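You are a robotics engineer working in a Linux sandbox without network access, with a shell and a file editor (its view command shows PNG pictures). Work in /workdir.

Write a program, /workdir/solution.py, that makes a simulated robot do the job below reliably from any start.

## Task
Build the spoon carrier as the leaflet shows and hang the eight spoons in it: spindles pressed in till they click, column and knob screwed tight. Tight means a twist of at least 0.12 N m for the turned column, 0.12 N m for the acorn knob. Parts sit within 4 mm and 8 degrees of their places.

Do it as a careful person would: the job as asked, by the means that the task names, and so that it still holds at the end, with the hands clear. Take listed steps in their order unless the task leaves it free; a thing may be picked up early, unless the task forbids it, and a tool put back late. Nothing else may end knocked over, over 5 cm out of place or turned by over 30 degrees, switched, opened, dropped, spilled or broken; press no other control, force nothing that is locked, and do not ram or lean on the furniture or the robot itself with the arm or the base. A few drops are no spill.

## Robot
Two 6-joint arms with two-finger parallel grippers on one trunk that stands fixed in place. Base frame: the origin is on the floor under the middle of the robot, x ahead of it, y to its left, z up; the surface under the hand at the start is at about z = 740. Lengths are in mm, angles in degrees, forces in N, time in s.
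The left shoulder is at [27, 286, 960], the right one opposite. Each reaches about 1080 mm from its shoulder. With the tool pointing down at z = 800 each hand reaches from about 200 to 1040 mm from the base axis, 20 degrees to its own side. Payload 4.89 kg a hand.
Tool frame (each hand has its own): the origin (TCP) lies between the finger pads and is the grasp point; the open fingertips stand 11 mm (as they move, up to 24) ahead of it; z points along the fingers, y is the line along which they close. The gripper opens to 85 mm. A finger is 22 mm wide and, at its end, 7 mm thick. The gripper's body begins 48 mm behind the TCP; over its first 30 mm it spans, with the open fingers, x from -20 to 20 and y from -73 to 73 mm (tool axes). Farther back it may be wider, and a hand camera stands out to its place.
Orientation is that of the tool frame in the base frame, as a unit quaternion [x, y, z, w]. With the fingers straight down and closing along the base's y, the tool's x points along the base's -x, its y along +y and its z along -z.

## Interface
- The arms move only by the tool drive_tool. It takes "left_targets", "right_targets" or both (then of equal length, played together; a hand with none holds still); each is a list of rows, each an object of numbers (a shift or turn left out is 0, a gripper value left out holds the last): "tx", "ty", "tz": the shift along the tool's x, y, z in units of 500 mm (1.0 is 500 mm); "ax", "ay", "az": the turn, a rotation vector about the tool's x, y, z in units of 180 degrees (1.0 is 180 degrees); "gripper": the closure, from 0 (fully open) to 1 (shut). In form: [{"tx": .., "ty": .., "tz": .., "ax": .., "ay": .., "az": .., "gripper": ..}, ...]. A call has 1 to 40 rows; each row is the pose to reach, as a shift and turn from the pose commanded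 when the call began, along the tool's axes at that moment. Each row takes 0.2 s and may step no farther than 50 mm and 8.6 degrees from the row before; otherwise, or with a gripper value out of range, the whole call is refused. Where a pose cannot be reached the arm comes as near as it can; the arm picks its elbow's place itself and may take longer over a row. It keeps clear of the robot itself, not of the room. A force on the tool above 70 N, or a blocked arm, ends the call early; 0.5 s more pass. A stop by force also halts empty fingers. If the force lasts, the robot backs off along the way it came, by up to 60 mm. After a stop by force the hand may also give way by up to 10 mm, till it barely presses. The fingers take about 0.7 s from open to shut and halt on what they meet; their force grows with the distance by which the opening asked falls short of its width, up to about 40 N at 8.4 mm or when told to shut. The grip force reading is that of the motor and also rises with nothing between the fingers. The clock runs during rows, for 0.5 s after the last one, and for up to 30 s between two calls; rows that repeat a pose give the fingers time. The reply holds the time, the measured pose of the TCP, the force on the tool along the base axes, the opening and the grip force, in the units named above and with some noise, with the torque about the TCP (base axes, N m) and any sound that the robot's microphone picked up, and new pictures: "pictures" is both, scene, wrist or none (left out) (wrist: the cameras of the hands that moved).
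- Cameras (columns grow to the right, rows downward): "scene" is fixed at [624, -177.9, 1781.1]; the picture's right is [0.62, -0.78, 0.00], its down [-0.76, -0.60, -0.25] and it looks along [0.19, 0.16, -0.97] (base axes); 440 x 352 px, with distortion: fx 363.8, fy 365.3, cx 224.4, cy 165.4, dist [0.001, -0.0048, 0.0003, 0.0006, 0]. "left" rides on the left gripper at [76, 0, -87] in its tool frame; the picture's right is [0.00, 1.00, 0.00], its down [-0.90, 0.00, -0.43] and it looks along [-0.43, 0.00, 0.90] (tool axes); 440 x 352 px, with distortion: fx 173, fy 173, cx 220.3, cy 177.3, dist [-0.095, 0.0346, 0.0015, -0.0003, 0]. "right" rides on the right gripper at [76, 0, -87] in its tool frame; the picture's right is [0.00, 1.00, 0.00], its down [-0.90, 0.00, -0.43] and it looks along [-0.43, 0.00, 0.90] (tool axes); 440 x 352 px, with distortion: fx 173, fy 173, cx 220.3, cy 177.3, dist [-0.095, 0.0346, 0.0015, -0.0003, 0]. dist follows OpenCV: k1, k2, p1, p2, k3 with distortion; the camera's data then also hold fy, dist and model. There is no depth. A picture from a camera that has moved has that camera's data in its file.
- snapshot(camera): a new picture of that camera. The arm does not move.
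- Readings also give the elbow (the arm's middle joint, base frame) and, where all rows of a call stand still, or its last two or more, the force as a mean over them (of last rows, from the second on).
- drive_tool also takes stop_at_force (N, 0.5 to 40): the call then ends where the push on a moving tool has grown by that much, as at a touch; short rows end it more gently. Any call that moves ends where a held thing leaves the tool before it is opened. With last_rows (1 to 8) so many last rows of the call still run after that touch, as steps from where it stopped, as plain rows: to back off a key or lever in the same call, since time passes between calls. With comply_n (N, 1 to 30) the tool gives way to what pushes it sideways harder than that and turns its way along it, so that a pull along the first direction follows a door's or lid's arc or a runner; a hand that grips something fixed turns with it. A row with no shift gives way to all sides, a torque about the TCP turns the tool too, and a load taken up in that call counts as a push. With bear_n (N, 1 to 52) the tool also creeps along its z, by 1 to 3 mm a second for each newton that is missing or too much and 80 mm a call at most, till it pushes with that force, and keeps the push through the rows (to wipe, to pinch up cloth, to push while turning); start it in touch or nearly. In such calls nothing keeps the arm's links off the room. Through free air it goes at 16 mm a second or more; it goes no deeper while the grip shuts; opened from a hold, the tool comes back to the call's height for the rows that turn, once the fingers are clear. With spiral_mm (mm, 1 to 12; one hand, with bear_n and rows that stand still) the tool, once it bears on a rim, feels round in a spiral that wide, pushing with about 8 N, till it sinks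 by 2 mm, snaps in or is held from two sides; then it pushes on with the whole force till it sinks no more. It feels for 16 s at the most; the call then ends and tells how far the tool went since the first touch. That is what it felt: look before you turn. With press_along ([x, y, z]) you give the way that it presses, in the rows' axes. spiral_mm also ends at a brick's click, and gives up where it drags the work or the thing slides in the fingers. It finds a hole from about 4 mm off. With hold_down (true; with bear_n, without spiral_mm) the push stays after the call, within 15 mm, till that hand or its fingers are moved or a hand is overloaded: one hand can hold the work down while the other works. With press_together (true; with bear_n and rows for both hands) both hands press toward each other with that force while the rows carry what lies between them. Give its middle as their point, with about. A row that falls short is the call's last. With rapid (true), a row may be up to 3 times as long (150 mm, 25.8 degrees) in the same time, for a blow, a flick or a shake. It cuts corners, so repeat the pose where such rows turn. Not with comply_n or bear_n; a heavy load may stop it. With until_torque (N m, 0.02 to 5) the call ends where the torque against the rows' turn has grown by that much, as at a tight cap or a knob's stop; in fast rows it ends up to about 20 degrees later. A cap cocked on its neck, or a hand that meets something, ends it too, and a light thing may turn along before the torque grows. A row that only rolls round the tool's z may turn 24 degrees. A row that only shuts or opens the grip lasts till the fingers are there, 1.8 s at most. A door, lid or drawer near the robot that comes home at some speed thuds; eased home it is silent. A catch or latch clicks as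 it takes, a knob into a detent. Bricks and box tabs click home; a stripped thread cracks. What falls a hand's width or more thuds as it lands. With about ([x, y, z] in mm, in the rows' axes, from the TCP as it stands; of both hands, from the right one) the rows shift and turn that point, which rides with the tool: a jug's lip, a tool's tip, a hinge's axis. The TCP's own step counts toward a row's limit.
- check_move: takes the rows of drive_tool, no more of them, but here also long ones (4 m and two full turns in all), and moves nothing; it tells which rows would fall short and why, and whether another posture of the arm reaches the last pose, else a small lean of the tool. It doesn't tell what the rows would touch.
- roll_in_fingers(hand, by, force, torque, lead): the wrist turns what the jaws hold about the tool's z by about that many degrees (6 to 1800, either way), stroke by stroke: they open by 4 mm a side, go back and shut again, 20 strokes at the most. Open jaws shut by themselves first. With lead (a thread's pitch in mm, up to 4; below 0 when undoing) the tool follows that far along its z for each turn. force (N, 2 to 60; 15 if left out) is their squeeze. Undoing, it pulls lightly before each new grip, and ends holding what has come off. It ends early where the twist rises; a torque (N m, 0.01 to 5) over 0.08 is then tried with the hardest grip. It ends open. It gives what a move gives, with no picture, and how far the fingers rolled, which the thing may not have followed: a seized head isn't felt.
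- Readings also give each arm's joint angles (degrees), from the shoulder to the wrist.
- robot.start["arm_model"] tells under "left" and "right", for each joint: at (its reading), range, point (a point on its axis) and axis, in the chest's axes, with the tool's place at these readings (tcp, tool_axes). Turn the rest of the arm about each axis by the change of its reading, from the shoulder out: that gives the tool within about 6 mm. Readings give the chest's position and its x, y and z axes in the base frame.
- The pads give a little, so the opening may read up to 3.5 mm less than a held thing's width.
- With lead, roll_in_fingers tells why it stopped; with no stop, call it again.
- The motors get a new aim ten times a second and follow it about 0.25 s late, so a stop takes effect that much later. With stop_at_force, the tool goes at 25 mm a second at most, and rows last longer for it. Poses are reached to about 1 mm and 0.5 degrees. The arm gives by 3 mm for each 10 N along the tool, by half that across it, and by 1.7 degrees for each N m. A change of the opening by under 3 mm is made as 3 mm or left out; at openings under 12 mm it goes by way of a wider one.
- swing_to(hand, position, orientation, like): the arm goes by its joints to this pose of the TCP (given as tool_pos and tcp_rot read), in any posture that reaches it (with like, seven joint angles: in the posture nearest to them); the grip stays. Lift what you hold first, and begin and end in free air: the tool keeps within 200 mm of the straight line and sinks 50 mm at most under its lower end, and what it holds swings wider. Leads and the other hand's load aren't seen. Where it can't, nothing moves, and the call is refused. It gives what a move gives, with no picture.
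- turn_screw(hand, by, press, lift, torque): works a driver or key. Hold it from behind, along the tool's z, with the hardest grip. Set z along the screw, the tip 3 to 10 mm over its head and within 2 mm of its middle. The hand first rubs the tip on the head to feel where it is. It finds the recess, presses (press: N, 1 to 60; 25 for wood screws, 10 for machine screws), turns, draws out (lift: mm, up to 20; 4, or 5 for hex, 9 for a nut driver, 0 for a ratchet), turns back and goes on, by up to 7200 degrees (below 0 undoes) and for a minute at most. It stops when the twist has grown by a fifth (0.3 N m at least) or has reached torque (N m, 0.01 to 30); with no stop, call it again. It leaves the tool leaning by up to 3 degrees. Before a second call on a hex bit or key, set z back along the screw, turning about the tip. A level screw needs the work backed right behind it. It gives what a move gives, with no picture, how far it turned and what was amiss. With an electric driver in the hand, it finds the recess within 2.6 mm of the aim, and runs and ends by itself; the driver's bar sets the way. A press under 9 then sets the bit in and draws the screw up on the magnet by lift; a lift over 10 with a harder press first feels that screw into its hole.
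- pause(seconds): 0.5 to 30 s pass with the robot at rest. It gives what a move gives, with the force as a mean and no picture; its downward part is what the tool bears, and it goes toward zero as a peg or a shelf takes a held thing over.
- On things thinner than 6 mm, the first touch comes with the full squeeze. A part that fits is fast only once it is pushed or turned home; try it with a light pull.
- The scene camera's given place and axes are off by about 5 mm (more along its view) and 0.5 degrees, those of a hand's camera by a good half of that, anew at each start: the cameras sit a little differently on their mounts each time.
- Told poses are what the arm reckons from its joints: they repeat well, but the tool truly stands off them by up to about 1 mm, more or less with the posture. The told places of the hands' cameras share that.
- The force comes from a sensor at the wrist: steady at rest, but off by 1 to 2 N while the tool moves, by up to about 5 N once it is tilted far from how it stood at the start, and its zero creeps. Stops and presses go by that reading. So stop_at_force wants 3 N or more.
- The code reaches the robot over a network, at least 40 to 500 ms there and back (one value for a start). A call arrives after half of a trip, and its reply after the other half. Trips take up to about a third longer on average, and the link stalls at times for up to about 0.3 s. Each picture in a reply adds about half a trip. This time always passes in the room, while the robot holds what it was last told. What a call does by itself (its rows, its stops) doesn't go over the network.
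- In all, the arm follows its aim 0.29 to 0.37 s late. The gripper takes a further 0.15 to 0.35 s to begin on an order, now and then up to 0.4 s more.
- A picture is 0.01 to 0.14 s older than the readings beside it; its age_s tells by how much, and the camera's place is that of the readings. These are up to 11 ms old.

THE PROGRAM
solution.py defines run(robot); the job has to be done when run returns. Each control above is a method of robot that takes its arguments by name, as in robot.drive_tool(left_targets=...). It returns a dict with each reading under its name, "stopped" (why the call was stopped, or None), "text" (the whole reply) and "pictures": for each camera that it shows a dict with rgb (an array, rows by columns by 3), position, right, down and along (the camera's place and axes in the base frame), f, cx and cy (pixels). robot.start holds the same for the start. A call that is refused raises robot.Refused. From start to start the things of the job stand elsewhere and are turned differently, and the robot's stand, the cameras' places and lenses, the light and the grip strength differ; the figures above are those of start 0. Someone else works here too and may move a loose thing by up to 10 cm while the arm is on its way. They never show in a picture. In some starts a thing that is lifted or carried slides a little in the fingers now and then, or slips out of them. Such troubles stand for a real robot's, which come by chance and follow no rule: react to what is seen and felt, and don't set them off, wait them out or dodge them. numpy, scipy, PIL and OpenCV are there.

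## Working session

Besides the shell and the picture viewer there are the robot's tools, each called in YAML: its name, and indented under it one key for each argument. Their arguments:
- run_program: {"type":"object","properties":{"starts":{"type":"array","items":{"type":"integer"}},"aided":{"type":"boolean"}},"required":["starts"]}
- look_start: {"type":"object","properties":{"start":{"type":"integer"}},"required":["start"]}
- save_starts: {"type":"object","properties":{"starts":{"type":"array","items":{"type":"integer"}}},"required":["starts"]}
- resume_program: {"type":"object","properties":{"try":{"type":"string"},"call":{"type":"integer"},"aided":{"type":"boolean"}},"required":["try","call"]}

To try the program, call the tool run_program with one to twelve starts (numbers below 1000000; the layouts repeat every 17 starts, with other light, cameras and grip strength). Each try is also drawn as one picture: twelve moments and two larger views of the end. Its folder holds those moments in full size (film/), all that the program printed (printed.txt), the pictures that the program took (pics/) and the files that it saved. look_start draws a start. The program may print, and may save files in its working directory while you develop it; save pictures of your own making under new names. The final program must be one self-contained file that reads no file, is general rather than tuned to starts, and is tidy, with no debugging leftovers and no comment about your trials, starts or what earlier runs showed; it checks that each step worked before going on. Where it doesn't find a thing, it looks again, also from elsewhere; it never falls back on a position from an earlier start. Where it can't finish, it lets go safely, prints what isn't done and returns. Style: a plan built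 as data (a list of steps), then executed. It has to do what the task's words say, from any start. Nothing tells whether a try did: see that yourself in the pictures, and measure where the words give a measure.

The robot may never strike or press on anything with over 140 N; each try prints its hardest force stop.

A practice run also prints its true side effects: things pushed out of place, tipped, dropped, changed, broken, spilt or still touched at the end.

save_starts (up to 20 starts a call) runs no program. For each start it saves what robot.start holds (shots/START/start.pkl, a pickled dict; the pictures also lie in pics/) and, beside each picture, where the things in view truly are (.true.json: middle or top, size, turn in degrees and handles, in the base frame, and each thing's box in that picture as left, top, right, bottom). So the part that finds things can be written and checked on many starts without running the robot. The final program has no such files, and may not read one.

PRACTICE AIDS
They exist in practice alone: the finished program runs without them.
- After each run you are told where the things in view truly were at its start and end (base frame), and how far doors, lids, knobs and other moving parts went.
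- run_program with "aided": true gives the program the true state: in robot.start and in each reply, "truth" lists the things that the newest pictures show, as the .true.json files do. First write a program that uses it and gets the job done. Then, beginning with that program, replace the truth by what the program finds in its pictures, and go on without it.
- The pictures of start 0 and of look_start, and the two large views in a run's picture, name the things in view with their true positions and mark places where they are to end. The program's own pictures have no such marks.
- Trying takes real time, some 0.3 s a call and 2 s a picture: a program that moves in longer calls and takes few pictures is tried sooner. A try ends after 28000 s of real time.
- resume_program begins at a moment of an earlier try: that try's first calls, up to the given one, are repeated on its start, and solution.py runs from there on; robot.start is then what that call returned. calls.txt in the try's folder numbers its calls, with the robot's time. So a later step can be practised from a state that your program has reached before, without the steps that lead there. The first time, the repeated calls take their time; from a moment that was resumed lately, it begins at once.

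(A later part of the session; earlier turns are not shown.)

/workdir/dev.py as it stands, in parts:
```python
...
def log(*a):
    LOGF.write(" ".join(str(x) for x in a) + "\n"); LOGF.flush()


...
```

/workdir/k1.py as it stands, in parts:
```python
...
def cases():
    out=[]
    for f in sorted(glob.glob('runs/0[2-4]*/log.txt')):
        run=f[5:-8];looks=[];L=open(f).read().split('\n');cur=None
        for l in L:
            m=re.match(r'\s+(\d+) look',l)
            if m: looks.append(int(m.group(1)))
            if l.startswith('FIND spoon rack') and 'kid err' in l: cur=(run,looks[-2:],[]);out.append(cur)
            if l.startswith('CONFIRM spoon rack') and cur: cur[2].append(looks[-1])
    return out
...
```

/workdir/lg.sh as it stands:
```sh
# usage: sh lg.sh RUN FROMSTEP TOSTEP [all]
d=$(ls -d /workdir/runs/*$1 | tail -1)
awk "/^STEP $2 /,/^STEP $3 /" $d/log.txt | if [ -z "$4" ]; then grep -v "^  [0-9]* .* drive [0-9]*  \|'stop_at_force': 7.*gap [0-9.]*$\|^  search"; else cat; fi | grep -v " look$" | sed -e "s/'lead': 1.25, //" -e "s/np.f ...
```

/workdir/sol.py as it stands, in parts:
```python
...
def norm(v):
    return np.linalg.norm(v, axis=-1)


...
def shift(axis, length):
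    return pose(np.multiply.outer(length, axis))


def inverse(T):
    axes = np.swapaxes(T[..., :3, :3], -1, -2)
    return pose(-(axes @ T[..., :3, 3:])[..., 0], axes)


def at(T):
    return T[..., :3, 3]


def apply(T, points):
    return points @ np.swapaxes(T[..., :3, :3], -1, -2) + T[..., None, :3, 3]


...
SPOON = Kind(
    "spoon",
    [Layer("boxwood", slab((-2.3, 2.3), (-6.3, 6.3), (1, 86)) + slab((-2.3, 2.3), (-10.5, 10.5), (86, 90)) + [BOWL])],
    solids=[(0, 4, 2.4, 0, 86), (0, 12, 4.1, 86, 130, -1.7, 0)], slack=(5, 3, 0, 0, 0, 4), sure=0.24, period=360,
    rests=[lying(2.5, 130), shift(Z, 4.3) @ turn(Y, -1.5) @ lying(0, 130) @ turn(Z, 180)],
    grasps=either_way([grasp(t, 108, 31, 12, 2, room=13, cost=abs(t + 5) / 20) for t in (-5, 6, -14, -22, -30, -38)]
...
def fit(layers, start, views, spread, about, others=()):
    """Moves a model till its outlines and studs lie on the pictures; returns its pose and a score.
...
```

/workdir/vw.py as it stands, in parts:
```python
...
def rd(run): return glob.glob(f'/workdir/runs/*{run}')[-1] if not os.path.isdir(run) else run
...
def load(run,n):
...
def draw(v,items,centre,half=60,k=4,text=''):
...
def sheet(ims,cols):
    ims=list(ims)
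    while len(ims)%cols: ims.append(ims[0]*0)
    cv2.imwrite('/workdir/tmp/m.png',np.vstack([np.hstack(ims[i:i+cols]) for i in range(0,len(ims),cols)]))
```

```bash
cd /workdir; grep -B4 -A3 "spiral_mm" runs/062_start5122/log.txt | head -9 | cut -c1-170 | sed 's/press_along.*]}/}/; s/  */ /g'; sh lg.sh 062_start5120 15 23 | grep -v "^ [0-9]* [0-9]*s" | sed 's/CONFIRM slotted wheel/Cw/; s/tilt 0\/0//; s/CONFIRM spoon rack/Cr/' | cut -c1-120
```

```text
 88 224s l drive 2 [702.4 25.1 854.2] lean58 F [ 2.3 -0.8 -0.7] Tz-0.26 gap 26.0
 89 226s l drive 2 [701. 24.6 844.8] lean58 F [ 2.3 -0.8 -0.8] Tz-0.26 gap 26.0
 90 228s l drive 12 {'stop_at_force': 4} [701.2 24.8 831.8] lean58 F [ 2. -0.7 -0.8] Tz-0.27 gap 26.0 STOP stopped in row 8 (left hand): the force on the tool changed 
 91 230s l drive 8 {'stop_at_force': 4} [701. 25.4 831.3] lean58 F [ 1.5 -0.3 -1.2] Tz-0.21 gap 26.0 STOP stopped in row 4 (left hand): the force on the tool changed b
 92 248s l drive 2 {'bear_n': 8, 'press_along': [-0.8487601306157055, 0.003623326061352683, 0.5287656495891763], 'spiral_mm': 4} [699.8 24.4 819.7] lean59 F [11.3 -1.8 
 TEXT ['the left tool went since the first touch=[-1.5, -1.0, -2.6]']
 93 250s l drive 2 [698.2 25.1 819.6] lean59 F [ 6.6 1.3 -0.7] Tz-0.19 gap 26.0
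 94 251s l drive 5 {'stop_at_force': 4} [698.1 25.1 819.6] lean59 F [ 5.8 -0.1 0. ] Tz-0.23 gap 26.0 STOP stopped in row 4 (left hand): the force on the tool changed b
--
STEP 15 hang spoon 1 call 390 cpu 72
 locate spoon rack [ 918.9 -309.6 794.5] tilt 0 0.52 
FIND spoon rack 0.52 moved [-0.7 -1. 0. ] 0.5deg kid err [2.4 0.2 0.2]  yaw -11,0/-101.0 xz 0.0
PICK spoon right grasp 0 [ 931.3 -397.8 829.2] -> [751.9 34.1 778.5] slotted wheel
Cr [0.47] moved [1.6 0. 0. ] 0.1deg kid err [4.3 0.2 0.2]  yaw -11,0/-101.0 xz 0.0
Cw [0.7] moved [-0.1 0.3 0. ] 1.5deg err [ 1.1 -0.3 0.5]  dyaw 0.6
SETTLE False [ 0.1 0.4 84. ]
Cw [0.78] moved [-0. 0.2 0. ] 0.5deg err [ 1.1 -0.1 0.5]  dyaw 0.1
SETTLE False [ 0.3 0.5 84.1]
Cw [0.72] moved [ 0. -0.1 0. ] 0.0deg err [ 2.1 -0.2 0.5]  dyaw 0.1
SETTLE True [ 0.5 -0.2 -1.8]
STEP 16 hang spoon 2 call 423 cpu 74
PICK spoon right grasp 0 [ 878.3 -386.8 829.2] -> [769.1 -17.1 778.5] slotted wheel
Cr [0.52] moved [0.3 0. 0. ] 0.1deg kid err [4.6 0.1 0.2]  yaw -11,0/-101.0 xz 0.0
Cw [0.64] moved [ 0. -0.9 0. ] 0.4deg err [ 2.1 -1.1 0.5]  dyaw -0.3
SETTLE False [-0.4 0.2 84.6]
Cw [0.68] moved [0.1 0.8 0. ] 0.3deg err [ 2.2 -0.3 0.5]  dyaw -0.6
SETTLE False [ 0.6 0.7 84.5]
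Cw [0.64] moved [-0.1 -0.3 0. ] 0.2deg err [ 2. -0.6 0.5]  dyaw 0.7
SETTLE False [ 0.2 -0.5 83. ]
Cw [0.64] moved [-0.3 0.2 0. ] 0.2deg err [ 1.7 -0.4 0.5]  dyaw -0.5
SETTLE False [ 0.3 0.5 84.3]
Cw [0.73] moved [-0.4 0.1 0. ] 0.3deg err [ 1.3 -0.3 0.5]  dyaw 0.8
SETTLE True [-0.2 0.1 -1.3]
STEP 17 hang spoon 3 call 463 cpu 76
PICK spoon right grasp 4 [ 944.4 -342.7 829.2] -> [744. -63.8 778.5] slotted wheel
Cr [0.39] moved [-0.1 -0.3 0. ] 0.0deg kid err [ 4.4 -0.2 0.2]  yaw -11,0/-101.0 xz 0.0
Cw [0.6] moved [ 1.1 -0.2 0. ] 2.0deg err [ 1.4 -0.4 0.5]  dyaw -0.2
SETTLE True [-1. 1.2 -1. ]
STEP 18 hang spoon 4 call 479 cpu 77
Cw [0.66] moved [0.2 0.7 0. ] 0.1deg err [1.5 0.3 0.5]  dyaw -0.2
 locate slotted wheel [704.1 -5.6 865.5] tilt 0 0.69 
FIND slotted wheel 0.69 moved [3.4 0.7 0. ] 1.3deg err [ 3.1 -0.6 0.5]  dyaw 0.1
PICK spoon right grasp 0 [ 889.4 -332.2 829.2] -> [757.1 37.4 778.5] slotted wheel
Cr [0.54] moved [0.3 0.2 0. ] 0.0deg kid err [ 4.7 -0.1 0.2]  yaw -11,0/-101.0 xz 0.0
Cw [0.75] moved [-1.1 0.6 0. ] 0.3deg err [ 2. -0. 0.5]  dyaw 0.4
SETTLE False [-0.3 0.1 87.6]
Cw [0.74] moved [-0.1 -0. 0. ] 0.3deg err [ 1.8 -0. 0.5]  dyaw 0.1
SETTLE False [ 0.1 -0.7 87.6]
Cw [0.76] moved [ 0.1 -0.3 0. ] 0.2deg err [ 1.9 -0.3 0.5]  dyaw -0.7
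SETTLE False [ 0.5 0.2 87.6]
Cw [0.77] moved [-0.2 -0.2 0. ] 0.3deg err [ 1.7 -0.6 0.5]  dyaw -0.4
SETTLE False [-0.1 0.5 87.4]
Cw [0.77] moved [-0.1 -0.1 0. ] 0.0deg err [ 1.5 -0.7 0.5]  dyaw -0.3
SETTLE False [ 0.2 0.7 87.6]
Cw [0.69] moved [0.3 0.3 0. ] 0.2deg err [ 1.9 -0.3 0.5]  dyaw -0.1
SETTLE False [ 0.1 -0.3 87.4]
Cw [0.69] moved [-0.4 -0.2 0. ] 0.1deg err [ 1.5 -0.5 0.5]  dyaw -0.2
SETTLE False [ 1. 0.3 48. ]
Cw [0.73] moved [0. 0. 0.] 0.2deg err [ 1.5 -0.5 0.5]  dyaw -0.4
SETTLE False [ 0.3 0.1 87.1]
TROUBLE the spoon didn't go into its place < mount carry place
Cr [0.56] moved [-0.7 0.4 0. ] 0.1deg kid err [3.9 0.3 0.2]  yaw -11,0/-101.0 xz 0.0
SETTLE True [-0.8 0.6 3.5]
PICK spoon right grasp 0 [ 899.9 -276.7 829.2] -> [755.1 38. 778.5] slotted wheel
Cr [0.51] moved [ 0.2 -0.4 0. ] 0.4deg kid err [ 5.4 -2. 0.2]  yaw -12,0/-101.0 xz 0.0
Cw [0.7] moved [0.4 0.5 0. ] 0.5deg err [ 1.9 -0.1 0.5]  dyaw 0.1
SETTLE False [-0.1 0.4 84.2]
Cw [0.72] moved [-0.1 -0.7 0. ] 0.1deg err [ 1.8 -0.8 0.5]  dyaw 0.2
SETTLE False [ 0.2 0.1 83.1]
Cw [0.75] moved [0. 0.4 0. ] 0.2deg err [ 1.8 -0.4 0.5]  dyaw 0.0
SETTLE True [-0.1 -0.1 -1.6]
STEP 19 hang spoon 5 call 586 cpu 83
PICK spoon right grasp 0 [ 932.4 -398. 829.2] -> [770.9 -11.3 778.5] slotted wheel
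Cr [0.47] moved [-0.5 0.3 0. ] 0.2deg kid err [ 5.2 -1.6 0.2]  yaw -12,0/-101.0 xz 0.0
Cw [0.76] moved [ 0.5 -0.3 0. ] 0.3deg err [ 2.3 -0.7 0.5]  dyaw -0.3
SETTLE False [-0.4 -0.4 84.3]
Cw [0.62] moved [-0.3 -0.2 0. ] 0.4deg err [ 1.9 -0.9 0.5]  dyaw 0.1
SETTLE False [-0.3 -0. 84.1]
Cw [0.73] moved [0. 0.4 0. ] 0.1deg err [ 2. -0.4 0.5]  dyaw 0.2
SETTLE True [-0.8 0.8 -1.9]
STEP 20 hang spoon 6 call 614 cpu 85
PICK spoon right grasp 3 [ 910.9 -221.8 829.2] -> [747. -57.6 778.5] slotted wheel
Cr [0.49] moved [ 0.7 -0.6 0. ] 0.1deg kid err [ 4.8 -0.4 0.2]  yaw -12,0/-101.0 xz 0.0
Cw [0.55] moved [-0.2 -0.4 0. ] 0.3deg err [ 1.7 -0.9 0.5]  dyaw 0.5
SETTLE False [ 0.3 0.1 88.2]
Cw [0.54] moved [-0.5 0.3 0. ] 0.1deg err [ 1.2 -0.5 0.5]  dyaw 0.4
SETTLE False [ 0.5 0.3 88.3]
Cw [0.49] moved [ 0.3 -0.5 0. ] 0.5deg err [ 1.5 -1. 0.5]  dyaw 1.0
SETTLE False [ 0. 0.1 42.7]
Cw [0.57] moved [0.1 0.5 0. ] 0.4deg err [ 1.6 -0.5 0.5]  dyaw 0.6
SETTLE False [-0. 0.6 88. ]
Cw [0.52] moved [-0.1 -0.3 0. ] 0.2deg err [ 1.5 -0.8 0.5]  dyaw 0.4
SETTLE True [-0.5 -0. 2.8]
STEP 21 hang spoon 7 call 654 cpu 86
Cw [0.74] moved [ 1.2 -0.4 0. ] 2.7deg err [ 1.8 -0.2 0.5]  dyaw -0.4
 locate slotted wheel [704.3 -7.8 865.5] tilt 0 0.75 
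FIND slotted wheel 0.75 moved [4.1 0.5 0. ] 0.2deg err [ 3.3 -0.8 0.5]  dyaw -0.2
PICK spoon right grasp 4 [ 955.3 -288.6 829.2] -> [746.1 -61.8 778.5] slotted wheel
Cr [0.49] moved [0. 0.6 0. ] 0.0deg kid err [5.3 0. 0.2]  yaw -12,0/-101.0 xz 0.0
Cw [0.58] moved [-1.6 0.1 0. ] 0.4deg err [ 1.7 -0.7 0.5]  dyaw 0.2
SETTLE False [ 0.6 -0.6 84.2]
Cw [0.69] moved [0.6 0.7 0. ] 0.9deg err [ 2.3 -0. 0.5]  dyaw 0.3
SETTLE False [-0.2 0.8 84.2]
Cw [0.67] moved [-0.1 -0.3 0. ] 0.0deg err [ 2.2 -0.3 0.5]  dyaw 0.3
SETTLE False [ 0.2 -0.3 41.2]
Cw [0.52] moved [ 0.2 -0.1 0. ] 0.5deg err [ 2.5 -0.4 0.5]  dyaw -0.2
SETTLE False [-0.1 -0.2 84.3]
Cw [0.69] moved [-0.2 0.1 0. ] 0.5deg err [ 1.3 -0.3 0.5]  dyaw 0.3
SETTLE False [ 0.1 -0. 84.2]
Cw [0.7] moved [-0.5 -0.3 0. ] 0.6deg err [ 0.7 -0.6 0.5]  dyaw 0.8
SETTLE False [-0.1 -0.6 84.2]
Cw [0.67] moved [-0.5 -0.1 0. ] 0.3deg err [ 1.3 -0.7 0.5]  dyaw 1.1
SETTLE False [ 0.1 -0.5 43.1]
Cw [0.57] moved [ 0.1 -0.1 0. ] 0.1deg err [ 1.3 -0.8 0.5]  dyaw 0.0
SETTLE False [ 0.2 0.2 84.1]
TROUBLE the spoon didn't go into its place < mount carry place
Cr [0.46] moved [-0.9 -0.4 0. ] 0.4deg kid err [ 3.3 -0.2 0.2]  yaw -11,0/-101.0 xz 0.0
SETTLE True [-0.3 -0.5 0.1]
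PICK spoon right grasp 0 [ 932.3 -397.9 829.2] -> [770.1 -16.2 778.5] slotted wheel
Cr [0.48] moved [0.2 0.2 0. ] 0.2deg kid err [ 5.3 -0.8 0.2]  yaw -11,0/-101.0 xz 0.0
Cw [0.6] moved [0.3 0.5 0. ] 0.2deg err [ 1.7 -0.4 0.5]  dyaw -0.2
SETTLE False [-0.2 0.2 83.8]
Cw [0.69] moved [ 0. -0. 0.] 0.5deg err [ 1.7 -0.4 0.5]  dyaw 0.3
SETTLE False [-0.4 1.1 83.8]
Cw [0.68] moved [-0.1 0.2 0. ] 0.2deg err [ 1.5 -0.2 0.5]  dyaw 0.1
SETTLE True [ 0.1 -0.1 -1.9]
STEP 22 hang spoon 8 call 761 cpu 90
PICK spoon right grasp 3 [ 965.8 -233.2 829.2] -> [744.6 -61. 778.5] slotted wheel
Cr [0.49] moved [ 0.9 -0.6 0. ] 0.2deg kid err [ 4.4 -0.6 0.2]  yaw -11,0/-101.0 xz 0.0
Cw [0.6] moved [0.6 0. 0. ] 0.0deg err [ 2.2 -0.2 0.5]  dyaw 0.1
SETTLE False [ 0.3 -0.9 83.9]
Cw [0.61] moved [-0.8 -0.1 0. ] 0.5deg err [ 1.3 -0.3 0.5]  dyaw 0.6
SETTLE False [-0. -0.3 84. ]
Cw [0.58] moved [-0.1 -0.2 0. ] 0.2deg err [ 1.3 -0.5 0.5]  dyaw 0.4
SETTLE False [ 0.5 -0.2 42.7]
Cw [0.6] moved [0.2 0.1 0. ] 0.5deg err [ 1.5 -0.5 0.5]  dyaw 0.9
SETTLE False [ 0.9 0.6 83.7]
Cw [0.65] moved [0. 0.4 0. ] 0.7deg err [ 1.5 -0. 0.5]  dyaw 0.2
SETTLE True [ 0.3 1.1 -1.3]
STEP 23 take the hands away call 801 cpu 91
```

```bash
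cd /workdir; cat src/c_view.py src/e_fit.py; cat vw.py
```

```text
# ---------------------------------------------------------------- pictures

AREA = (560.0, 1240.0, -720.0, 780.0)
BURNT = 250  # From this value on, a colour channel counts as overexposed.


def blur(image, sigma):
    return cv2.GaussianBlur(image, (0, 0), sigma) if sigma > 0.3 else image


def lookup(image, uv):
    """The image's values at pixel positions of any shape; zero outside."""
    flat = np.ascontiguousarray(uv, np.float32).reshape(-1, uv.shape[-2], 2)
    values = cv2.remap(image, flat, None, cv2.INTER_LINEAR)
    return values.reshape(uv.shape[:-1] + image.shape[2:])


def plane(area, height, cell):
    """The points of a level raster: rows along x, columns along y."""
    x, y = np.meshgrid(np.arange(*area[:2], cell), np.arange(*area[2:], cell), indexing="ij")
    return np.stack([x, y, np.full_like(x, height)], -1)


def table_colour(colours, guess=None):
    """The commonest of the colours; with a guess, the nearest common tint, as bright as the guess."""
    tints = unit(colours[colours.max(1) < BURNT])
    if guess is None:
        tint = tints[20 * cKDTree(tints).query_ball_point(tints[::20], 0.012, return_length=True).argmax()]
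        guess = tint * np.median((colours / tint).max(1))
    tint = unit(guess)
    for _ in range(8):
        alike = tints[norm(tints - tint) < 0.034]
        tint = unit(np.median(alike, 0)) if len(alike) > 30 else tint
    return tint * norm(guess)


class View:
    """One picture of a hand camera, as maps of how much each pixel looks like a material."""

    def __init__(self, picture, tool, gap, trim, colour):
        self.picture, self.tool, self.gap = picture, tool, gap
        self.rgb = picture["rgb"].astype(np.float32)
        self.set_trim(trim)
        fingers = self.silhouette([apply(tool, piece) for piece in finger_pieces(gap)])
        self.open = 1 - cv2.dilate(fingers, np.ones((5, 5) if trim.any() else (13, 13)))
        uv = self.project(plane((640, 1080, -650, 700), TABLE, 10))
        self.colours = lookup(self.rgb, uv)[lookup(self.open, uv) > 0.9]
        even = self.rgb / table_colour(self.colours, colour).astype(np.float32)
        # Where wood is overexposed, its other channels stand in; the yellow woods are the first to lose their green.
        burnt, peak = self.rgb > BURNT, even.max(2, keepdims=True)
        wood = ~burnt.all(2, keepdims=True) & (peak < 1.32)
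        even = np.where(burnt & wood, peak + np.float32(0.2) * burnt[..., 1:2], even)
        grey = even.mean(2)
        light = blur(grey * self.open, 5) / (blur(self.open, 5) + 1e-3) + 0.077
        red, yellow = (even[..., 0] - even[..., 1]) / light, (even[..., 1] - even[..., 2]) / light
        bright = grey / light - 1
        self.grey = grey
        self.maps = {
            "walnut": np.clip((red - 0.6 * yellow) / 0.17, -0.3, 1),
            "boxwood": np.clip((yellow - 1.3 * red + 4 * (red + 0.2).clip(None, 0) - 0.02) / 0.22, -0.3, 1),
            "pine": np.clip((yellow - 0.5 * red + 0.15 * bright) / 0.13, -0.3, 1),
            "cherry": np.clip((red + yellow) / 0.3, -0.3, 1),
            "paper": np.clip(-(red + yellow) / 0.3, 0, 1),
            "brass": np.clip((blur(yellow - 0.5 * red, 0.8) - blur(yellow - 0.5 * red, 3.5)) / 0.12, -0.3, 1.5),
            "table": 1 - np.clip(np.hypot(blur(red, 1), blur(yellow, 1)) / 0.07 - 1.2, 0, 1),
        }

    def set_trim(self, trim):
        """Corrects the camera's told pose by a shift and a turn in its own axes."""
        told = pose(self.picture["position"],
                    np.transpose([self.picture[k] for k in ("right", "down", "along")]))
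        self.camera = told @ pose(trim[:3]) @ spin(trim[3:])
        self.eye = at(self.camera)

    def project(self, points):
        p = self.picture
        q = (points - self.eye) @ self.camera[:3, :3]
        depth = np.maximum(q[..., 2], 0.4 * np.hypot(q[..., 0], q[..., 1]) + 1e-6)
        x, y = q[..., 0] / depth, q[..., 1] / depth
        r2 = x * x + y * y
        k1, k2, p1, p2, k3 = p["dist"]
        gain = np.maximum(1 + r2 * (k1 + r2 * (k2 + r2 * k3)), 0.7)
        return np.stack([p["cx"] + p["f"] * (x * gain + 2 * p1 * x * y + p2 * (r2 + 2 * x * x)),
                         p["cy"] + p["fy"] * (y * gain + 2 * p2 * x * y + p1 * (r2 + 2 * y * y))], -1)

    def silhouette(self, pieces, zoom=1):
        mask = np.zeros(np.multiply(self.rgb.shape[:2], zoom), np.float32)
        for piece in pieces:
            corners = ((self.project(piece) + 0.5) * zoom - 0.5) * 16
            cv2.fillConvexPoly(mask, cv2.convexHull(corners.round().astype(np.int32)), 1, shift=4)
        return mask

    def without(self, things):
        """The same picture with the things blanked out."""
        view = copy.copy(self)
        hidden = self.silhouette([piece for thing in things for piece in moved(thing.kind.pieces, thing.pose)])
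        view.open = self.open * (1 - cv2.dilate(hidden, np.ones((5, 5))))
        return view

    def outline(self, pieces):
        """Samples of a body's outline: the body's point, the pixels from it to the edge, the edge's normal."""
        zoom = 3
        mask = self.silhouette(pieces, zoom).astype(np.uint8)
        points, pixels, normals = np.concatenate(pieces), [np.zeros((0, 2))], [np.zeros((0, 2))]
        loops = [c[:, 0] for c in cv2.findContours(mask, cv2.RETR_EXTERNAL, cv2.CHAIN_APPROX_NONE)[0]]
        stride = max(3, sum(map(len, loops)) // 140)
        for loop in loops:
            along = unit(np.roll(loop, -4, 0) - np.roll(loop, 4, 0))[::stride]
            pixels.append((loop[::stride] + 0.5) / zoom - 0.5)
            normals.append(along[:, ::-1] * [-1, 1])
        pixels, normals = np.concatenate(pixels), np.concatenate(normals)
        projected = self.project(points)
        nearest = cKDTree(projected).query(pixels)[1]
        return points[nearest], pixels - projected[nearest], normals


def calibrate(views):
    """Finds how a hand camera sits on its mount: the table's grain must coincide in all its views."""
    cell, tile, search = 2.0, 32, 8
    raster = plane(AREA, TABLE, cell)
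    trim = np.zeros(6)
    for _ in range(2):
        grains = []
        for view in views:
            view.set_trim(trim)
            uv = view.project(raster)
            steep = unit(view.eye - raster)[..., 2] > 0.62
            bare = (lookup(view.maps["table"] * view.open, uv) > 0.7) & steep
            bare = cv2.erode(bare.astype(np.float32), np.ones((5, 5)))
            shade = np.log(lookup(view.grey, uv) + 0.077)
            grain = blur(shade, 0.9) - blur(shade * bare, 3.5) / (blur(bare, 3.5) + 1e-4)
            grains.append((np.tanh(grain / 0.04) * bare, bare))
        matches = []
        corners = grid(*[np.arange(search, n - tile - search, tile * 3 // 4) for n in raster.shape[:2]])
        for (a, b), (i, j) in itertools.product(itertools.combinations(range(len(views)), 2), zip(*corners)):
            patch = np.s_[i:i + tile, j:j + tile]
            if (grains[a][1][patch] * grains[b][1][patch]).mean() < 0.6:
                continue
            around = grains[b][0][i - search:i + tile + search, j - search:j + tile + search]
            likeness = cv2.matchTemplate(around, grains[a][0][patch], cv2.TM_CCOEFF_NORMED)
            _, best, _, (col, row) = cv2.minMaxLoc(likeness)
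            if best < 0.5 or not (0 < row < 2 * search and 0 < col < 2 * search):
                continue
            c = likeness[row - 1:row + 2, col - 1:col + 2]
            cross = (c[0, 2] + c[2, 0] - c[0, 0] - c[2, 2]) / 4
            curve = np.array([[2 * best - c[0, 1] - c[2, 1], cross], [cross, 2 * best - c[1, 0] - c[1, 2]]])
            if np.linalg.eigvalsh(curve)[0] < 0.005:
                continue
            offset = np.linalg.solve(curve, [(c[2, 1] - c[0, 1]) / 2, (c[1, 2] - c[1, 0]) / 2])
            middle = raster[i + tile // 2, j + tile // 2]
            other = middle + np.append(offset + [row - search, col - search], 0) * cell
            matches.append((a, b, middle, other, np.linalg.cholesky(curve / (1.1 - best)).T))
        if len(matches) < 25:
            raise Trouble("too little of the table was seen to calibrate a camera")
        first, second, here, there, weight = map(np.array, zip(*matches))
        cameras = np.array([view.camera for view in views])
        told = cameras @ inverse(pose(trim[:3]) @ spin(trim[3:]))
        rays = [apply(inverse(cameras[k]), p[:, None])[:, 0] for k, p in ((first, here), (second, there))]

        def mismatch(guess):
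            ends = []
            for k, ray in zip((first, second), rays):
                camera = (told @ pose(guess[:3]) @ spin(guess[3:]))[k]
                way = (camera[:, :3, :3] @ ray[..., None])[..., 0]
                ends.append(at(camera) + way * ((TABLE - at(camera)[:, 2]) / way[:, 2])[:, None])
            return np.r_[(weight @ (ends[0] - ends[1])[:, :2, None]).ravel(), guess * ([0.1] * 3 + [1] * 3)]

        trim = least_squares(mismatch, trim, loss="cauchy", f_scale=0.5).x
    for view in views:
        view.set_trim(trim)
    return trim


# ---------------------------------------------------------------- finding and measuring

def in_sight(view, points, others):
    """Which of the points none of the other things hides."""
    rays = points[:, None] + unit(view.eye - points)[:, None] * np.arange(4, 130, 5)[:, None]
    return distance(others, rays, 1).min(1) > 0


def fit(layers, start, views, spread, about, others=()):
    """Moves a model till its outlines and studs lie on the pictures; returns its pose and a score.

    spread holds the uncertainty of the three shifts and three turns in the frame about.
    """
    spread = np.array(spread, float)
    free = spread > 0
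    mean, cover = np.zeros(free.sum()), np.eye(free.sum())

    def poses(guesses):
        full = np.zeros((len(guesses), 6))
        full[:, free] = guesses * spread[free]
        return about @ pose(full[:, :3]) @ spin(full[:, 3:]) @ inverse(about) @ start

    for sigma, reach in ((2.2, 2.4), (1.2, 1.5), (0.7, 1.1)):
        now, probes = poses(mean[None])[0], []
        for view, layer in itertools.product(views, layers):
            if layer.pieces:
                points, offsets, normals = view.outline(moved(layer.pieces, now))
            else:
                points, offsets, normals = apply(now, layer.spots), np.zeros((len(layer.spots), 2)), None
            if not len(points):
                continue
            seen = (lookup(view.open, (view.project(points) + offsets)[None])[0] > 0.9) & in_sight(view, points, others)
            if seen.sum() >= 4:
                probes.append((view, blur(view.maps[layer.material], sigma if layer.pieces else sigma - 0.6),
                               apply(inverse(now), points[seen]), offsets[seen],
                               None if normals is None else normals[seen] * reach, layer.weight * seen.mean()))
        if not probes:
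            return start, 0.0
        evidence = sum(probe[-1] for probe in probes)

        def score(guesses):
            total, candidates = 0, poses(guesses)
            for view, image, points, offsets, across, weight in probes:
                uv = view.project(apply(candidates, points)) + offsets
                value = lookup(image, uv) if across is None else lookup(image, uv - across) - lookup(image, uv + across)
                total = total + weight * value.mean(1)
            return total / evidence

        for _ in range(6):
            guesses = RANDOM.multivariate_normal(mean, cover, 50 * len(mean))
            best = guesses[np.argsort(0.004 * dot(guesses, guesses) - score(guesses))[:6 * len(mean)]]
            cover = 0.3 * cover + 0.7 * (best - mean).T @ (best - mean) / len(best)
            mean = best.mean(0)
        cover = 2 * cover + 0.002 * np.eye(len(mean))
    return poses(mean[None])[0], float(score(mean[None])[0]) * min(1, evidence / (0.4 * min(len(views), 4)))


def upright(T):
    return slant(T[..., :3, 2]) < 45


def fit_level(kind, start, views, others):
    """Fits a thing that rests on a level surface."""
    level = pose(at(start @ kind.middle)) @ turn(Z, bearing(start[:3, 1]) - 90)
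    return fit(kind.layers, start, views, kind.slack, level, others)


def fit_freely(kind, start, views, others):
    """Fits a thing that may lie or lean in any way."""
    spread = (3, 3, 7, 5, 5, 20 * bool(kind.period)) if kind.slender else (8, 8, 12, 8, 8, 7 * bool(kind.period))
    return fit(kind.layers, start, views, spread, start @ kind.middle, others)


def level_map(views, material, raster):
    """How much each point of a raster looks like a material, over all views that show it."""
    total = weight = 0
    for view in views:
        uv = view.project(raster)
        share = lookup(view.open, uv) * unit(view.eye - raster)[..., 2] ** 6
        total, weight = total + share * lookup(view.maps[material], uv), weight + share
    return (total / (weight + 0.02)).astype(np.float32)


def template(pieces, half, cell, rim):
    """Weights that compare a body, seen from above, with a rim around it."""
    inside = np.zeros((2 * half + 1,) * 2, np.uint8)
    for piece in pieces:
        hull = cv2.convexHull(((piece[:, 1::-1] / cell + half) * 16).round().astype(np.int32))
        cv2.fillConvexPoly(inside, hull, 1, shift=4)
    depth, away = (cv2.distanceTransform(mask, cv2.DIST_L2, 3) * cell for mask in (inside, 1 - inside))
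    band, border = (depth > 0) & (depth < 4 * rim), (away > 0) & (away < rim)
    return (band / band.sum() - border / border.sum()).astype(np.float32)


def search(kind, views, others, area, rests, family=()):
    """The likeliest pose of a thing that rests within an area of the table, and its score."""
    cell, rim = (2.0, 7) if kind.material == "boxwood" else (3.0, 9)
    distinct = ({"walnut", "boxwood"}, {"walnut", "pine"})
    alike = [thing for thing in others if {kind.material, thing.kind.material} not in distinct]
    bare = [view.without(alike) for view in views]
    guesses = []
    for rest in rests:
        pieces = moved(kind.layers[0].pieces, rest)
        half = int((norm(np.concatenate(pieces)[:, :2]).max() + rim) / cell) + 2
        level = 0 if kind is LEAFLET else pieces[0][:, 2].max() if upright(rest) else at(rest)[2]
        raster = plane(np.add(area, np.multiply([-1, 1, -1, 1], half * cell)), TABLE + level, cell)
        image = level_map(bare, kind.material, raster)
        period = kind.period if upright(rest) else 360
        yaws = np.zeros(1) if period < 90 else np.arange(-period / 2, period / 2, max(3, 200 / half))
        scores = np.array([cv2.matchTemplate(image, template(moved(pieces, turn(Z, yaw)), half, cell, rim),
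                                             cv2.TM_CCORR) for yaw in yaws])
        nudges = turn(Z, [-15, 0, 15]) if period == 45 else shift(X, [-20, 0, 20]) if kind is COLUMN else [pose()]
        for _ in range(4):
            k, i, j = np.unravel_index(scores.argmax(), scores.shape)
            place = pose(raster[i + half, j + half] - level * Z) @ turn(Z, yaws[k])
            guesses += [(scores[k, i, j], place @ nudge @ rest) for nudge in nudges]
            similar = np.abs(wrap(yaws - yaws[k], max(period, 90))) < 40
            scores[similar, max(i - 10, 0):i + 11, max(j - 10, 0):j + 11] = -1
    best = max(score for score, _ in guesses)
    fits = [fit_level(kind, T, views, [*others, *family]) + (score,)
            for score, T in guesses if score >= min(best, 0.6 * best)]
    return max(fits, key=lambda f: f[1] + f[2] / 2)[:2]


def rods(kind, views, area):
    """Guesses for a slender thing in any pose: straight runs in space that show its material in all views."""
    cell = 3.0 if area[3] - area[2] < 400 else 5.0
    space = np.array([plane(area, TABLE + height, cell) for height in np.arange(3, 210, cell)])
    total, weight = 0, 0.7
    for view in views:
        width = int(45 * view.picture["f"] / (view.eye[2] - TABLE)) | 1
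        narrow = cv2.morphologyEx(blur(view.maps[kind.material].clip(0), 1), cv2.MORPH_TOPHAT, np.ones((width, width)))
        uv = view.project(space)
        total, weight = total + lookup(narrow * view.open, uv), weight + lookup(view.open, uv)
    volume = total / weight
    middles = space.reshape(-1, 3)[np.argsort(volume, None)[-2400::4]]
    heading, lean = grid(np.arange(0, 360, 7.5), np.arange(0, 91, 10))
    frames = turn(Z, heading) @ turn(Y, lean)
    along = np.linspace(-0.45, 0.45, 9)[:, None] * kind.length * frames[:, None, :3, 2]
    cells = ((middles[:, None, None] + along - space[0, 0, 0]) / cell)[..., [2, 0, 1]]
    scores = map_coordinates(volume, np.moveaxis(cells, -1, 0), order=0).mean(-1)
    guesses = []
    for _ in range(3):
        i, k = np.unravel_index(scores.argmax(), scores.shape)
        rolls = (0, 60, 120) if kind.period else (0,)
        guesses += [pose(middles[i]) @ frames[k] @ turn(Y, end) @ turn(Z, roll) @ inverse(kind.middle)
                    for end in (0, 180) for roll in rolls]
        scores[norm(middles - middles[i]) < kind.length / 6] = -1
    return guesses


def filled(kind, T, views, others):
    """The share of a thing's axis that shows its material."""
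    axis = apply(T, np.outer(np.linspace(0.06, 0.88, 12) * kind.length, Z))
    shown = seen = 0
    for view in views:
        uv = view.project(axis)[None]
        visible = in_sight(view, axis, others) * lookup(view.open, uv)[0]
        shown += visible @ (lookup(blur(view.maps[kind.material], 0.8), uv)[0] / 0.2).clip(0, 1)
        seen += visible.sum()
    return shown / max(seen, 12)


def front_edge(views, things):
    """A frame on the table's front edge, its x pointing onto the table."""
    cell = 4.0
    raster = plane((500, 760, -500, 500), TABLE, cell)
    step = np.diff(blur(level_map([view.without(things) for view in views], "table", raster), 1.5), axis=0)
    xs, slopes = grid(np.arange(540, 720, 2.0), np.linspace(-0.2, 0.2, 41))
    rows = (xs[:, None] + slopes[:, None] * raster[0, :, 1] - raster[0, 0, 0]) / cell - 0.5
    best = lookup(step, np.stack(np.broadcast_arrays(np.arange(step.shape[1]), rows), -1)).sum(1).argmax()
    return pose((xs[best], 0, TABLE)) @ turn(Z, -np.degrees(np.arctan(slopes[best])))
import sol,pickle,glob,sys,os
from sol import *
np.set_printoptions(precision=1,suppress=True,linewidth=170)
KINDS={k.name:k for k in (LEAFLET,RACK,BLOCK,SLOTTED,SMALL,FOOT,COLUMN,KNOB,SPINDLE,SPOON)}
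TRUE_NAME = {"foot": "round foot", "column": "turned column", "knob": "acorn knob", "slotted wheel": "slotted wheel","small wheel": "small wheel", "spindle": "turned spindle", "spoon": "boxwood spoon"}
class A:
    def __init__(s,name,T,gap,world): s.name,s.pose,s.gap,s.world=name,T,gap,world
    @property
    def held(s): return next((t for t in s.world.things if t.holder is s),None)
def rd(run): return glob.glob(f'/workdir/runs/*{run}')[-1] if not os.path.isdir(run) else run
def calls(run): return [int(f[-8:-4]) for f in sorted(glob.glob(rd(run)+'/v*.pkl'))]
import functools
@functools.cache
def level(r,hand):
    ds=[pickle.load(open(f'{r}/v{n:04d}.pkl','rb')) for n in calls(r)[:8]]
    c=[View(dict(d['pic'],rgb=cv2.imdecode(d['png'],1)),d['tool'],d['gap'],d['trim'],np.full(3,130.)).colours for d in ds if d['hand']==hand]
    return table_colour(np.concatenate(c)).mean() if c else 130.
def load(run,n):
    d=pickle.load(open(f'{rd(run)}/v{n:04d}.pkl','rb'));pic=dict(d['pic'],rgb=cv2.imdecode(d['png'],1))
    col=d['colour']
    if col is None: col=np.full(3,130.)
    elif col.mean()<3: col=col*level(rd(run),d['hand'])
    v=View(pic,d['tool'],d['gap'],d['trim'],col);v.hand=d['hand'];w=World();w.front,w.site=d['world']['front'],d['world']['site']
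    arm=A(d['hand'],d['tool'],d['gap'],w)
    w.things=[Thing(KINDS[t[0]],t[1],None,t[3]) for t in d['world']['things']]
    for th,t in zip(w.things,d['world']['things']): th.holder=None if t[2] is None else arm if isinstance(t[2],str) else w.things[t[2]]
    tr=d['truth'];v.truth=(tr['things'] if isinstance(tr,dict) else tr) or []
    return v,w,arm
def draw(v,items,centre,half=60,k=4,text=''):
    im=cv2.resize(v.picture['rgb'][...,::-1],None,fx=k,fy=k,interpolation=cv2.INTER_CUBIC)
    for (layers,T),col in zip(items,[(255,255,0),(255,0,255),(0,255,0),(0,0,255)]*9):
        for L in layers:
            if L.pieces: P,o,n=v.outline([apply(T,p) for p in L.pieces]);uv=v.project(P)+o
            else: uv=v.project(apply(T,L.spots))
            for u in ((uv+.5)*k-.5).round().astype(int): cv2.circle(im,tuple(map(int,u)),1,col,-1)
    c=(v.project(np.array(centre,float))*k).astype(int).clip(0,(440*k,352*k))
    im=np.pad(im,((half*k,)*2,(half*k,)*2,(0,0)))[c[1]:c[1]+2*half*k,c[0]:c[0]+2*half*k].copy()
    cv2.putText(im,str(text),(3,14),0,.5,(255,255,255));return im
def sheet(ims,cols):
    ims=list(ims)
    while len(ims)%cols: ims.append(ims[0]*0)
    cv2.imwrite('/workdir/tmp/m.png',np.vstack([np.hstack(ims[i:i+cols]) for i in range(0,len(ims),cols)]))
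```

```bash
cd /workdir; export OMP_NUM_THREADS=1; cat > tmp/inhand.py <<'E'
import sys, re; sys.path.insert(0, '/workdir')
from vw import *
def cases(run):
    L = open(rd(run) + '/log.txt').read().split('\n'); out = []; k = 0; dest = None
    for i, l in enumerate(L):
        if l.startswith('PICK'): k = 0; dest = l; pick = i
        if l.startswith('CONFIRM slotted') and dest and dest.startswith('PICK spoon') and L[i - 1].endswith('look'):
            nxt = next((x for x in L[i + 1:i + 9] if x.startswith(('SETTLE', 'PICK', 'STEP', 'CONFIRM'))), '')
            if nxt.startswith('SETTLE'):
                res = np.array(re.findall(r'\[(.*?)\]', nxt)[0].split(), float)
                mv = np.array(re.findall(r'moved \[(.*?)\]', l)[0].split(), float)
                out.append((int(L[i - 1].split()[0]), k, int(re.findall(r'grasp (\d+)', dest)[0]), 'True' in nxt, res, mv)); k += 1
    return out
OFF = [(0, 0), (0, 0), (3.5, 0), (-3.5, 0), (0, 3.5), (0, -3.5), (7, 0), (-7, 0)]
if __name__ == '__main__':
    ims = []
    for run in sys.argv[1:]:
        for n, k, g, ok, res, mv in cases(run):
            v, w, arm = load(run, n); p = arm.held
            if p is None: continue
            T, s = fit(SPOON.layers, p.pose, [v], (2.5, 1, 4, 3, 3, 0), p.pose @ shift(Z, 108), [])
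            D = inverse(p.pose) @ T
            tr = [t for t in v.truth if t['name'] == 'boxwood spoon']; t = min(tr, key=lambda t: norm(p.middle - t['centre']))
            terr = apply(inverse(p.pose), np.array([t['centre']], float))[0] - (-1.6, 0, 65)
            print(run[-4:], n, 'try', k, 'g', g, 'OK  ' if ok else 'miss', f'{res[2]:5.1f}', 'score', f'{s:.2f}', 'tip', at(D), 'mid', at(D @ SPOON.middle) - at(SPOON.middle), 'true mid', terr, t['tilt'], 'tip+off', at(D)[:2] + OFF[k % 8])
            if k == 0 and len(ims) < 8: ims.append(draw(v, [(SPOON.layers, p.pose), (SPOON.layers, T)], p.middle, 55, 4, f'{run[-4:]} {n}'))
    sheet(ims, 4)
E
python tmp/inhand.py 062_start5120 | sed 's/  */ /g; s/\[ /[/g'
```

```text
5120 405 try 0 g 0 miss 84.0 score 0.53 tip [-5.7 1.5 0.6] mid [-3.7 1.7 0.5] true mid [-3.7 0.3 0.1] 0 tip+off [-5.7 1.5]
5120 411 try 1 g 0 miss 84.1 score 0.55 tip [-3.9 1.1 0.6] mid [-2.8 1.3 0.6] true mid [-3.4 -0.3 -0.3] 0 tip+off [-3.9 1.1]
5120 417 try 2 g 0 OK -1.8 score 0.52 tip [-4.1 1.5 0.3] mid [-3.2 1.4 0.3] true mid [-3.1 -0.6 0.9] 0 tip+off [-0.6 1.5]
5120 433 try 0 g 0 miss 84.6 score 0.56 tip [-6.6 0.7 0.2] mid [-4.8 0.6 0.2] true mid [-4. 0.2 0.4] 1 tip+off [-6.6 0.7]
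5120 439 try 1 g 0 miss 84.5 score 0.56 tip [-6.4 0.1 -0.4] mid [-4.3 0.2 -0.5] true mid [-3.8 -0.6 -0.1] 0 tip+off [-6.4 0.1]
5120 445 try 2 g 0 miss 83.0 score 0.50 tip [-6.4 -0. -1.4] mid [-4.3 0.1 -1.4] true mid [-4. -0.3 -0.1] 0 tip+off [-2.9 -0. ]
5120 451 try 3 g 0 miss 84.3 score 0.52 tip [-4.7 0.5 -0. ] mid [-3.2 0.3 -0. ] true mid [-3. -0.5 1. ] 1 tip+off [-8.2 0.5]
5120 457 try 4 g 0 OK -1.3 score 0.54 tip [-4.7 0.3 -0.3] mid [-3.7 0.2 -0.3] true mid [-2.8 -0.1 0.6] 1 tip+off [-4.7 3.8]
5120 473 try 0 g 4 OK -1.0 score 0.64 tip [-7.5 -0.6 0.9] mid [-4.6 -0.5 0.8] true mid [-3.2 -0.2 0.4] 0 tip+off [-7.5 -0.6]
5120 504 try 0 g 0 miss 87.6 score 0.38 tip [-7.1 1.2 -3.6] mid [-4.2 1.9 -3.7] true mid [-4.9 -0.5 -3.3] 1 tip+off [-7.1 1.2]
5120 510 try 1 g 0 miss 87.6 score 0.34 tip [-7.4 0.9 -3.3] mid [-4.2 1.4 -3.4] true mid [-4.3 -0. -3.2] 1 tip+off [-7.4 0.9]
5120 516 try 2 g 0 miss 87.6 score 0.41 tip [-6.4 0.3 -3.9] mid [-3.9 0.8 -3.9] true mid [-4.8 -0.8 -2.9] 1 tip+off [-2.9 0.3]
5120 522 try 3 g 0 miss 87.4 score 0.34 tip [-6.2 1.6 -2.6] mid [-3.9 1.9 -2.6] true mid [-4.4 -0.2 -3.5] 1 tip+off [-9.7 1.6]
5120 528 try 4 g 0 miss 87.6 score 0.39 tip [-5.5 1. -4. ] mid [-3.2 1.6 -4.1] true mid [-4.3 -0.2 -2.7] 1 tip+off [-5.5 4.5]
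5120 534 try 5 g 0 miss 87.4 score 0.42 tip [-5.9 0.5 -3.9] mid [-3.5 1.1 -3.9] true mid [-4.6 -0.2 -3. ] 1 tip+off [-5.9 -3. ]
5120 540 try 6 g 0 miss 48.0 score 0.39 tip [-6.1 1.5 -4.7] mid [-4. 1.3 -4.8] true mid [-4.4 0.4 -3.1] 1 tip+off [0.9 1.5]
5120 546 try 7 g 0 miss 87.1 score 0.32 tip [-7.3 1.6 -3.8] mid [-3.9 1.8 -3.9] true mid [-5.2 -0.3 -3. ] 1 tip+off [-14.3 1.6]
5120 568 try 0 g 0 miss 84.2 score 0.48 tip [-2.5 1.7 -4.4] mid [-1.4 1.1 -4.5] true mid [-3.2 -0.6 0.2] 0 tip+off [-2.5 1.7]
5120 574 try 1 g 0 miss 83.1 score 0.49 tip [-3.9 1.2 -0.6] mid [-2.9 1.5 -0.6] true mid [-3.1 -0.7 -0. ] 0 tip+off [-3.9 1.2]
5120 580 try 2 g 0 OK -1.6 score 0.53 tip [-3.5 1.2 -0.6] mid [-3.2 1.2 -0.6] true mid [-2.4 -0.6 -0.3] 1 tip+off [0. 1.2]
5120 596 try 0 g 0 miss 84.3 score 0.56 tip [-6.3 0. -0.9] mid [-4.1 0.3 -1. ] true mid [-3.9 -0.7 0.8] 0 tip+off [-6.3 0. ]
5120 602 try 1 g 0 miss 84.1 score 0.50 tip [-6.4 -0.3 -1.8] mid [-3.9 0.1 -1.8] true mid [-3.4 -0.4 0.2] 0 tip+off [-6.4 -0.3]
5120 608 try 2 g 0 OK -1.9 score 0.50 tip [-6.4 -0.2 -1.7] mid [-4.2 0.1 -1.7] true mid [-3.5 -0.5 0.2] 0 tip+off [-2.9 -0.2]
5120 624 try 0 g 3 miss 88.2 score 0.66 tip [-8.9 -1.5 -3.1] mid [-5.4 -1.2 -3.2] true mid [-3.4 -0. -4. ] 1 tip+off [-8.9 -1.5]
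5120 630 try 1 g 3 miss 88.3 score 0.66 tip [-8.3 -1. -3.2] mid [-4.9 -0.8 -3.3] true mid [-3.3 -0.3 -4. ] 1 tip+off [-8.3 -1. ]
5120 636 try 2 g 3 miss 42.7 score 0.67 tip [-8.2 -1.1 -2.8] mid [-4.8 -0.9 -2.9] true mid [-3.9 -0.1 -3.8] 1 tip+off [-4.7 -1.1]
5120 642 try 3 g 3 miss 88.0 score 0.65 tip [-6.9 -1.2 -2.7] mid [-5.1 -0.9 -2.7] true mid [-2.4 -0.1 -4. ] 1 tip+off [-10.4 -1.2]
5120 648 try 4 g 3 OK 2.8 score 0.68 tip [-6.3 -1.2 -3.1] mid [-4.2 -0.9 -3.2] true mid [-2.9 -0.2 -3.3] 1 tip+off [-6.3 2.3]
5120 679 try 0 g 4 miss 84.2 score 0.66 tip [-6.9 -1.1 0.6] mid [-4.3 -0.7 0.6] true mid [-2.9 -0.2 0.3] 0 tip+off [-6.9 -1.1]
5120 685 try 1 g 4 miss 84.2 score 0.64 tip [-7.4 -1.1 1.3] mid [-4.4 -0.6 1.2] true mid [-3.4 -0.5 0.1] 0 tip+off [-7.4 -1.1]
5120 691 try 2 g 4 miss 41.2 score 0.69 tip [-7.1 -1. 0.9] mid [-4.8 -0.6 0.9] true mid [-3.3 -0.5 0.2] 0 tip+off [-3.6 -1. ]
5120 697 try 3 g 4 miss 84.3 score 0.66 tip [-8.1 -1.6 0.3] mid [-4.3 -1.4 0.2] true mid [-3.3 -0.8 -0.6] 1 tip+off [-11.6 -1.6]
5120 703 try 4 g 4 miss 84.2 score 0.67 tip [-7.6 -1.2 1. ] mid [-4.9 -0.9 0.9] true mid [-3.1 -0.8 -0.2] 0 tip+off [-7.6 2.3]
5120 709 try 5 g 4 miss 84.2 score 0.66 tip [-6.6 -0.9 0.9] mid [-3.8 -0.7 0.9] true mid [-3. -0.6 0.7] 0 tip+off [-6.6 -4.4]
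5120 715 try 6 g 4 miss 43.1 score 0.67 tip [-6.6 -0.7 0.7] mid [-4.2 -0.7 0.6] true mid [-2.9 0.4 -0.2] 0 tip+off [0.4 -0.7]
5120 721 try 7 g 4 miss 84.1 score 0.63 tip [-9.5 -1.3 0.7] mid [-5.1 -1.1 0.6] true mid [-4.2 -0.7 -0.4] 1 tip+off [-16.5 -1.3]
5120 743 try 0 g 0 miss 83.8 score 0.54 tip [-6.7 -0.4 -0.1] mid [-4.4 0.1 -0.1] true mid [-3.1 0.4 0.5] 0 tip+off [-6.7 -0.4]
5120 749 try 1 g 0 miss 83.8 score 0.53 tip [-7.1 -1.5 0.1] mid [-4.7 -0.5 0.1] true mid [-3.9 -0.5 0.4] 1 tip+off [-7.1 -1.5]
5120 755 try 2 g 0 OK -1.9 score 0.51 tip [-6.8 -1.5 0.1] mid [-4.7 -0.3 0.1] true mid [-4. -0.5 0.3] 1 tip+off [-3.3 -1.5]
5120 771 try 0 g 3 miss 83.9 score 0.66 tip [-7. -1.2 0.4] mid [-4.1 -0.8 0.3] true mid [-3.1 -0.9 0.5] 0 tip+off [-7. -1.2]
5120 777 try 1 g 3 miss 84.0 score 0.65 tip [-6.8 -1.1 0.7] mid [-3.8 -0.9 0.6] true mid [-3. -0.5 0.6] 0 tip+off [-6.8 -1.1]
5120 783 try 2 g 3 miss 42.7 score 0.66 tip [-7.6 -0.8 0.4] mid [-4.3 -0.7 0.3] true mid [-3.6 -0.5 0.6] 0 tip+off [-4.1 -0.8]
5120 789 try 3 g 3 miss 83.7 score 0.65 tip [-6.9 -0.7 0.2] mid [-4. -0.7 0.1] true mid [-2.6 -0.2 0.5] 0 tip+off [-10.4 -0.7]
5120 795 try 4 g 3 OK -1.3 score 0.64 tip [-6.8 -0.9 0.5] mid [-4.1 -0.8 0.4] true mid [-2.9 0.3 0.7] 0 tip+off [-6.8 2.6]
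```

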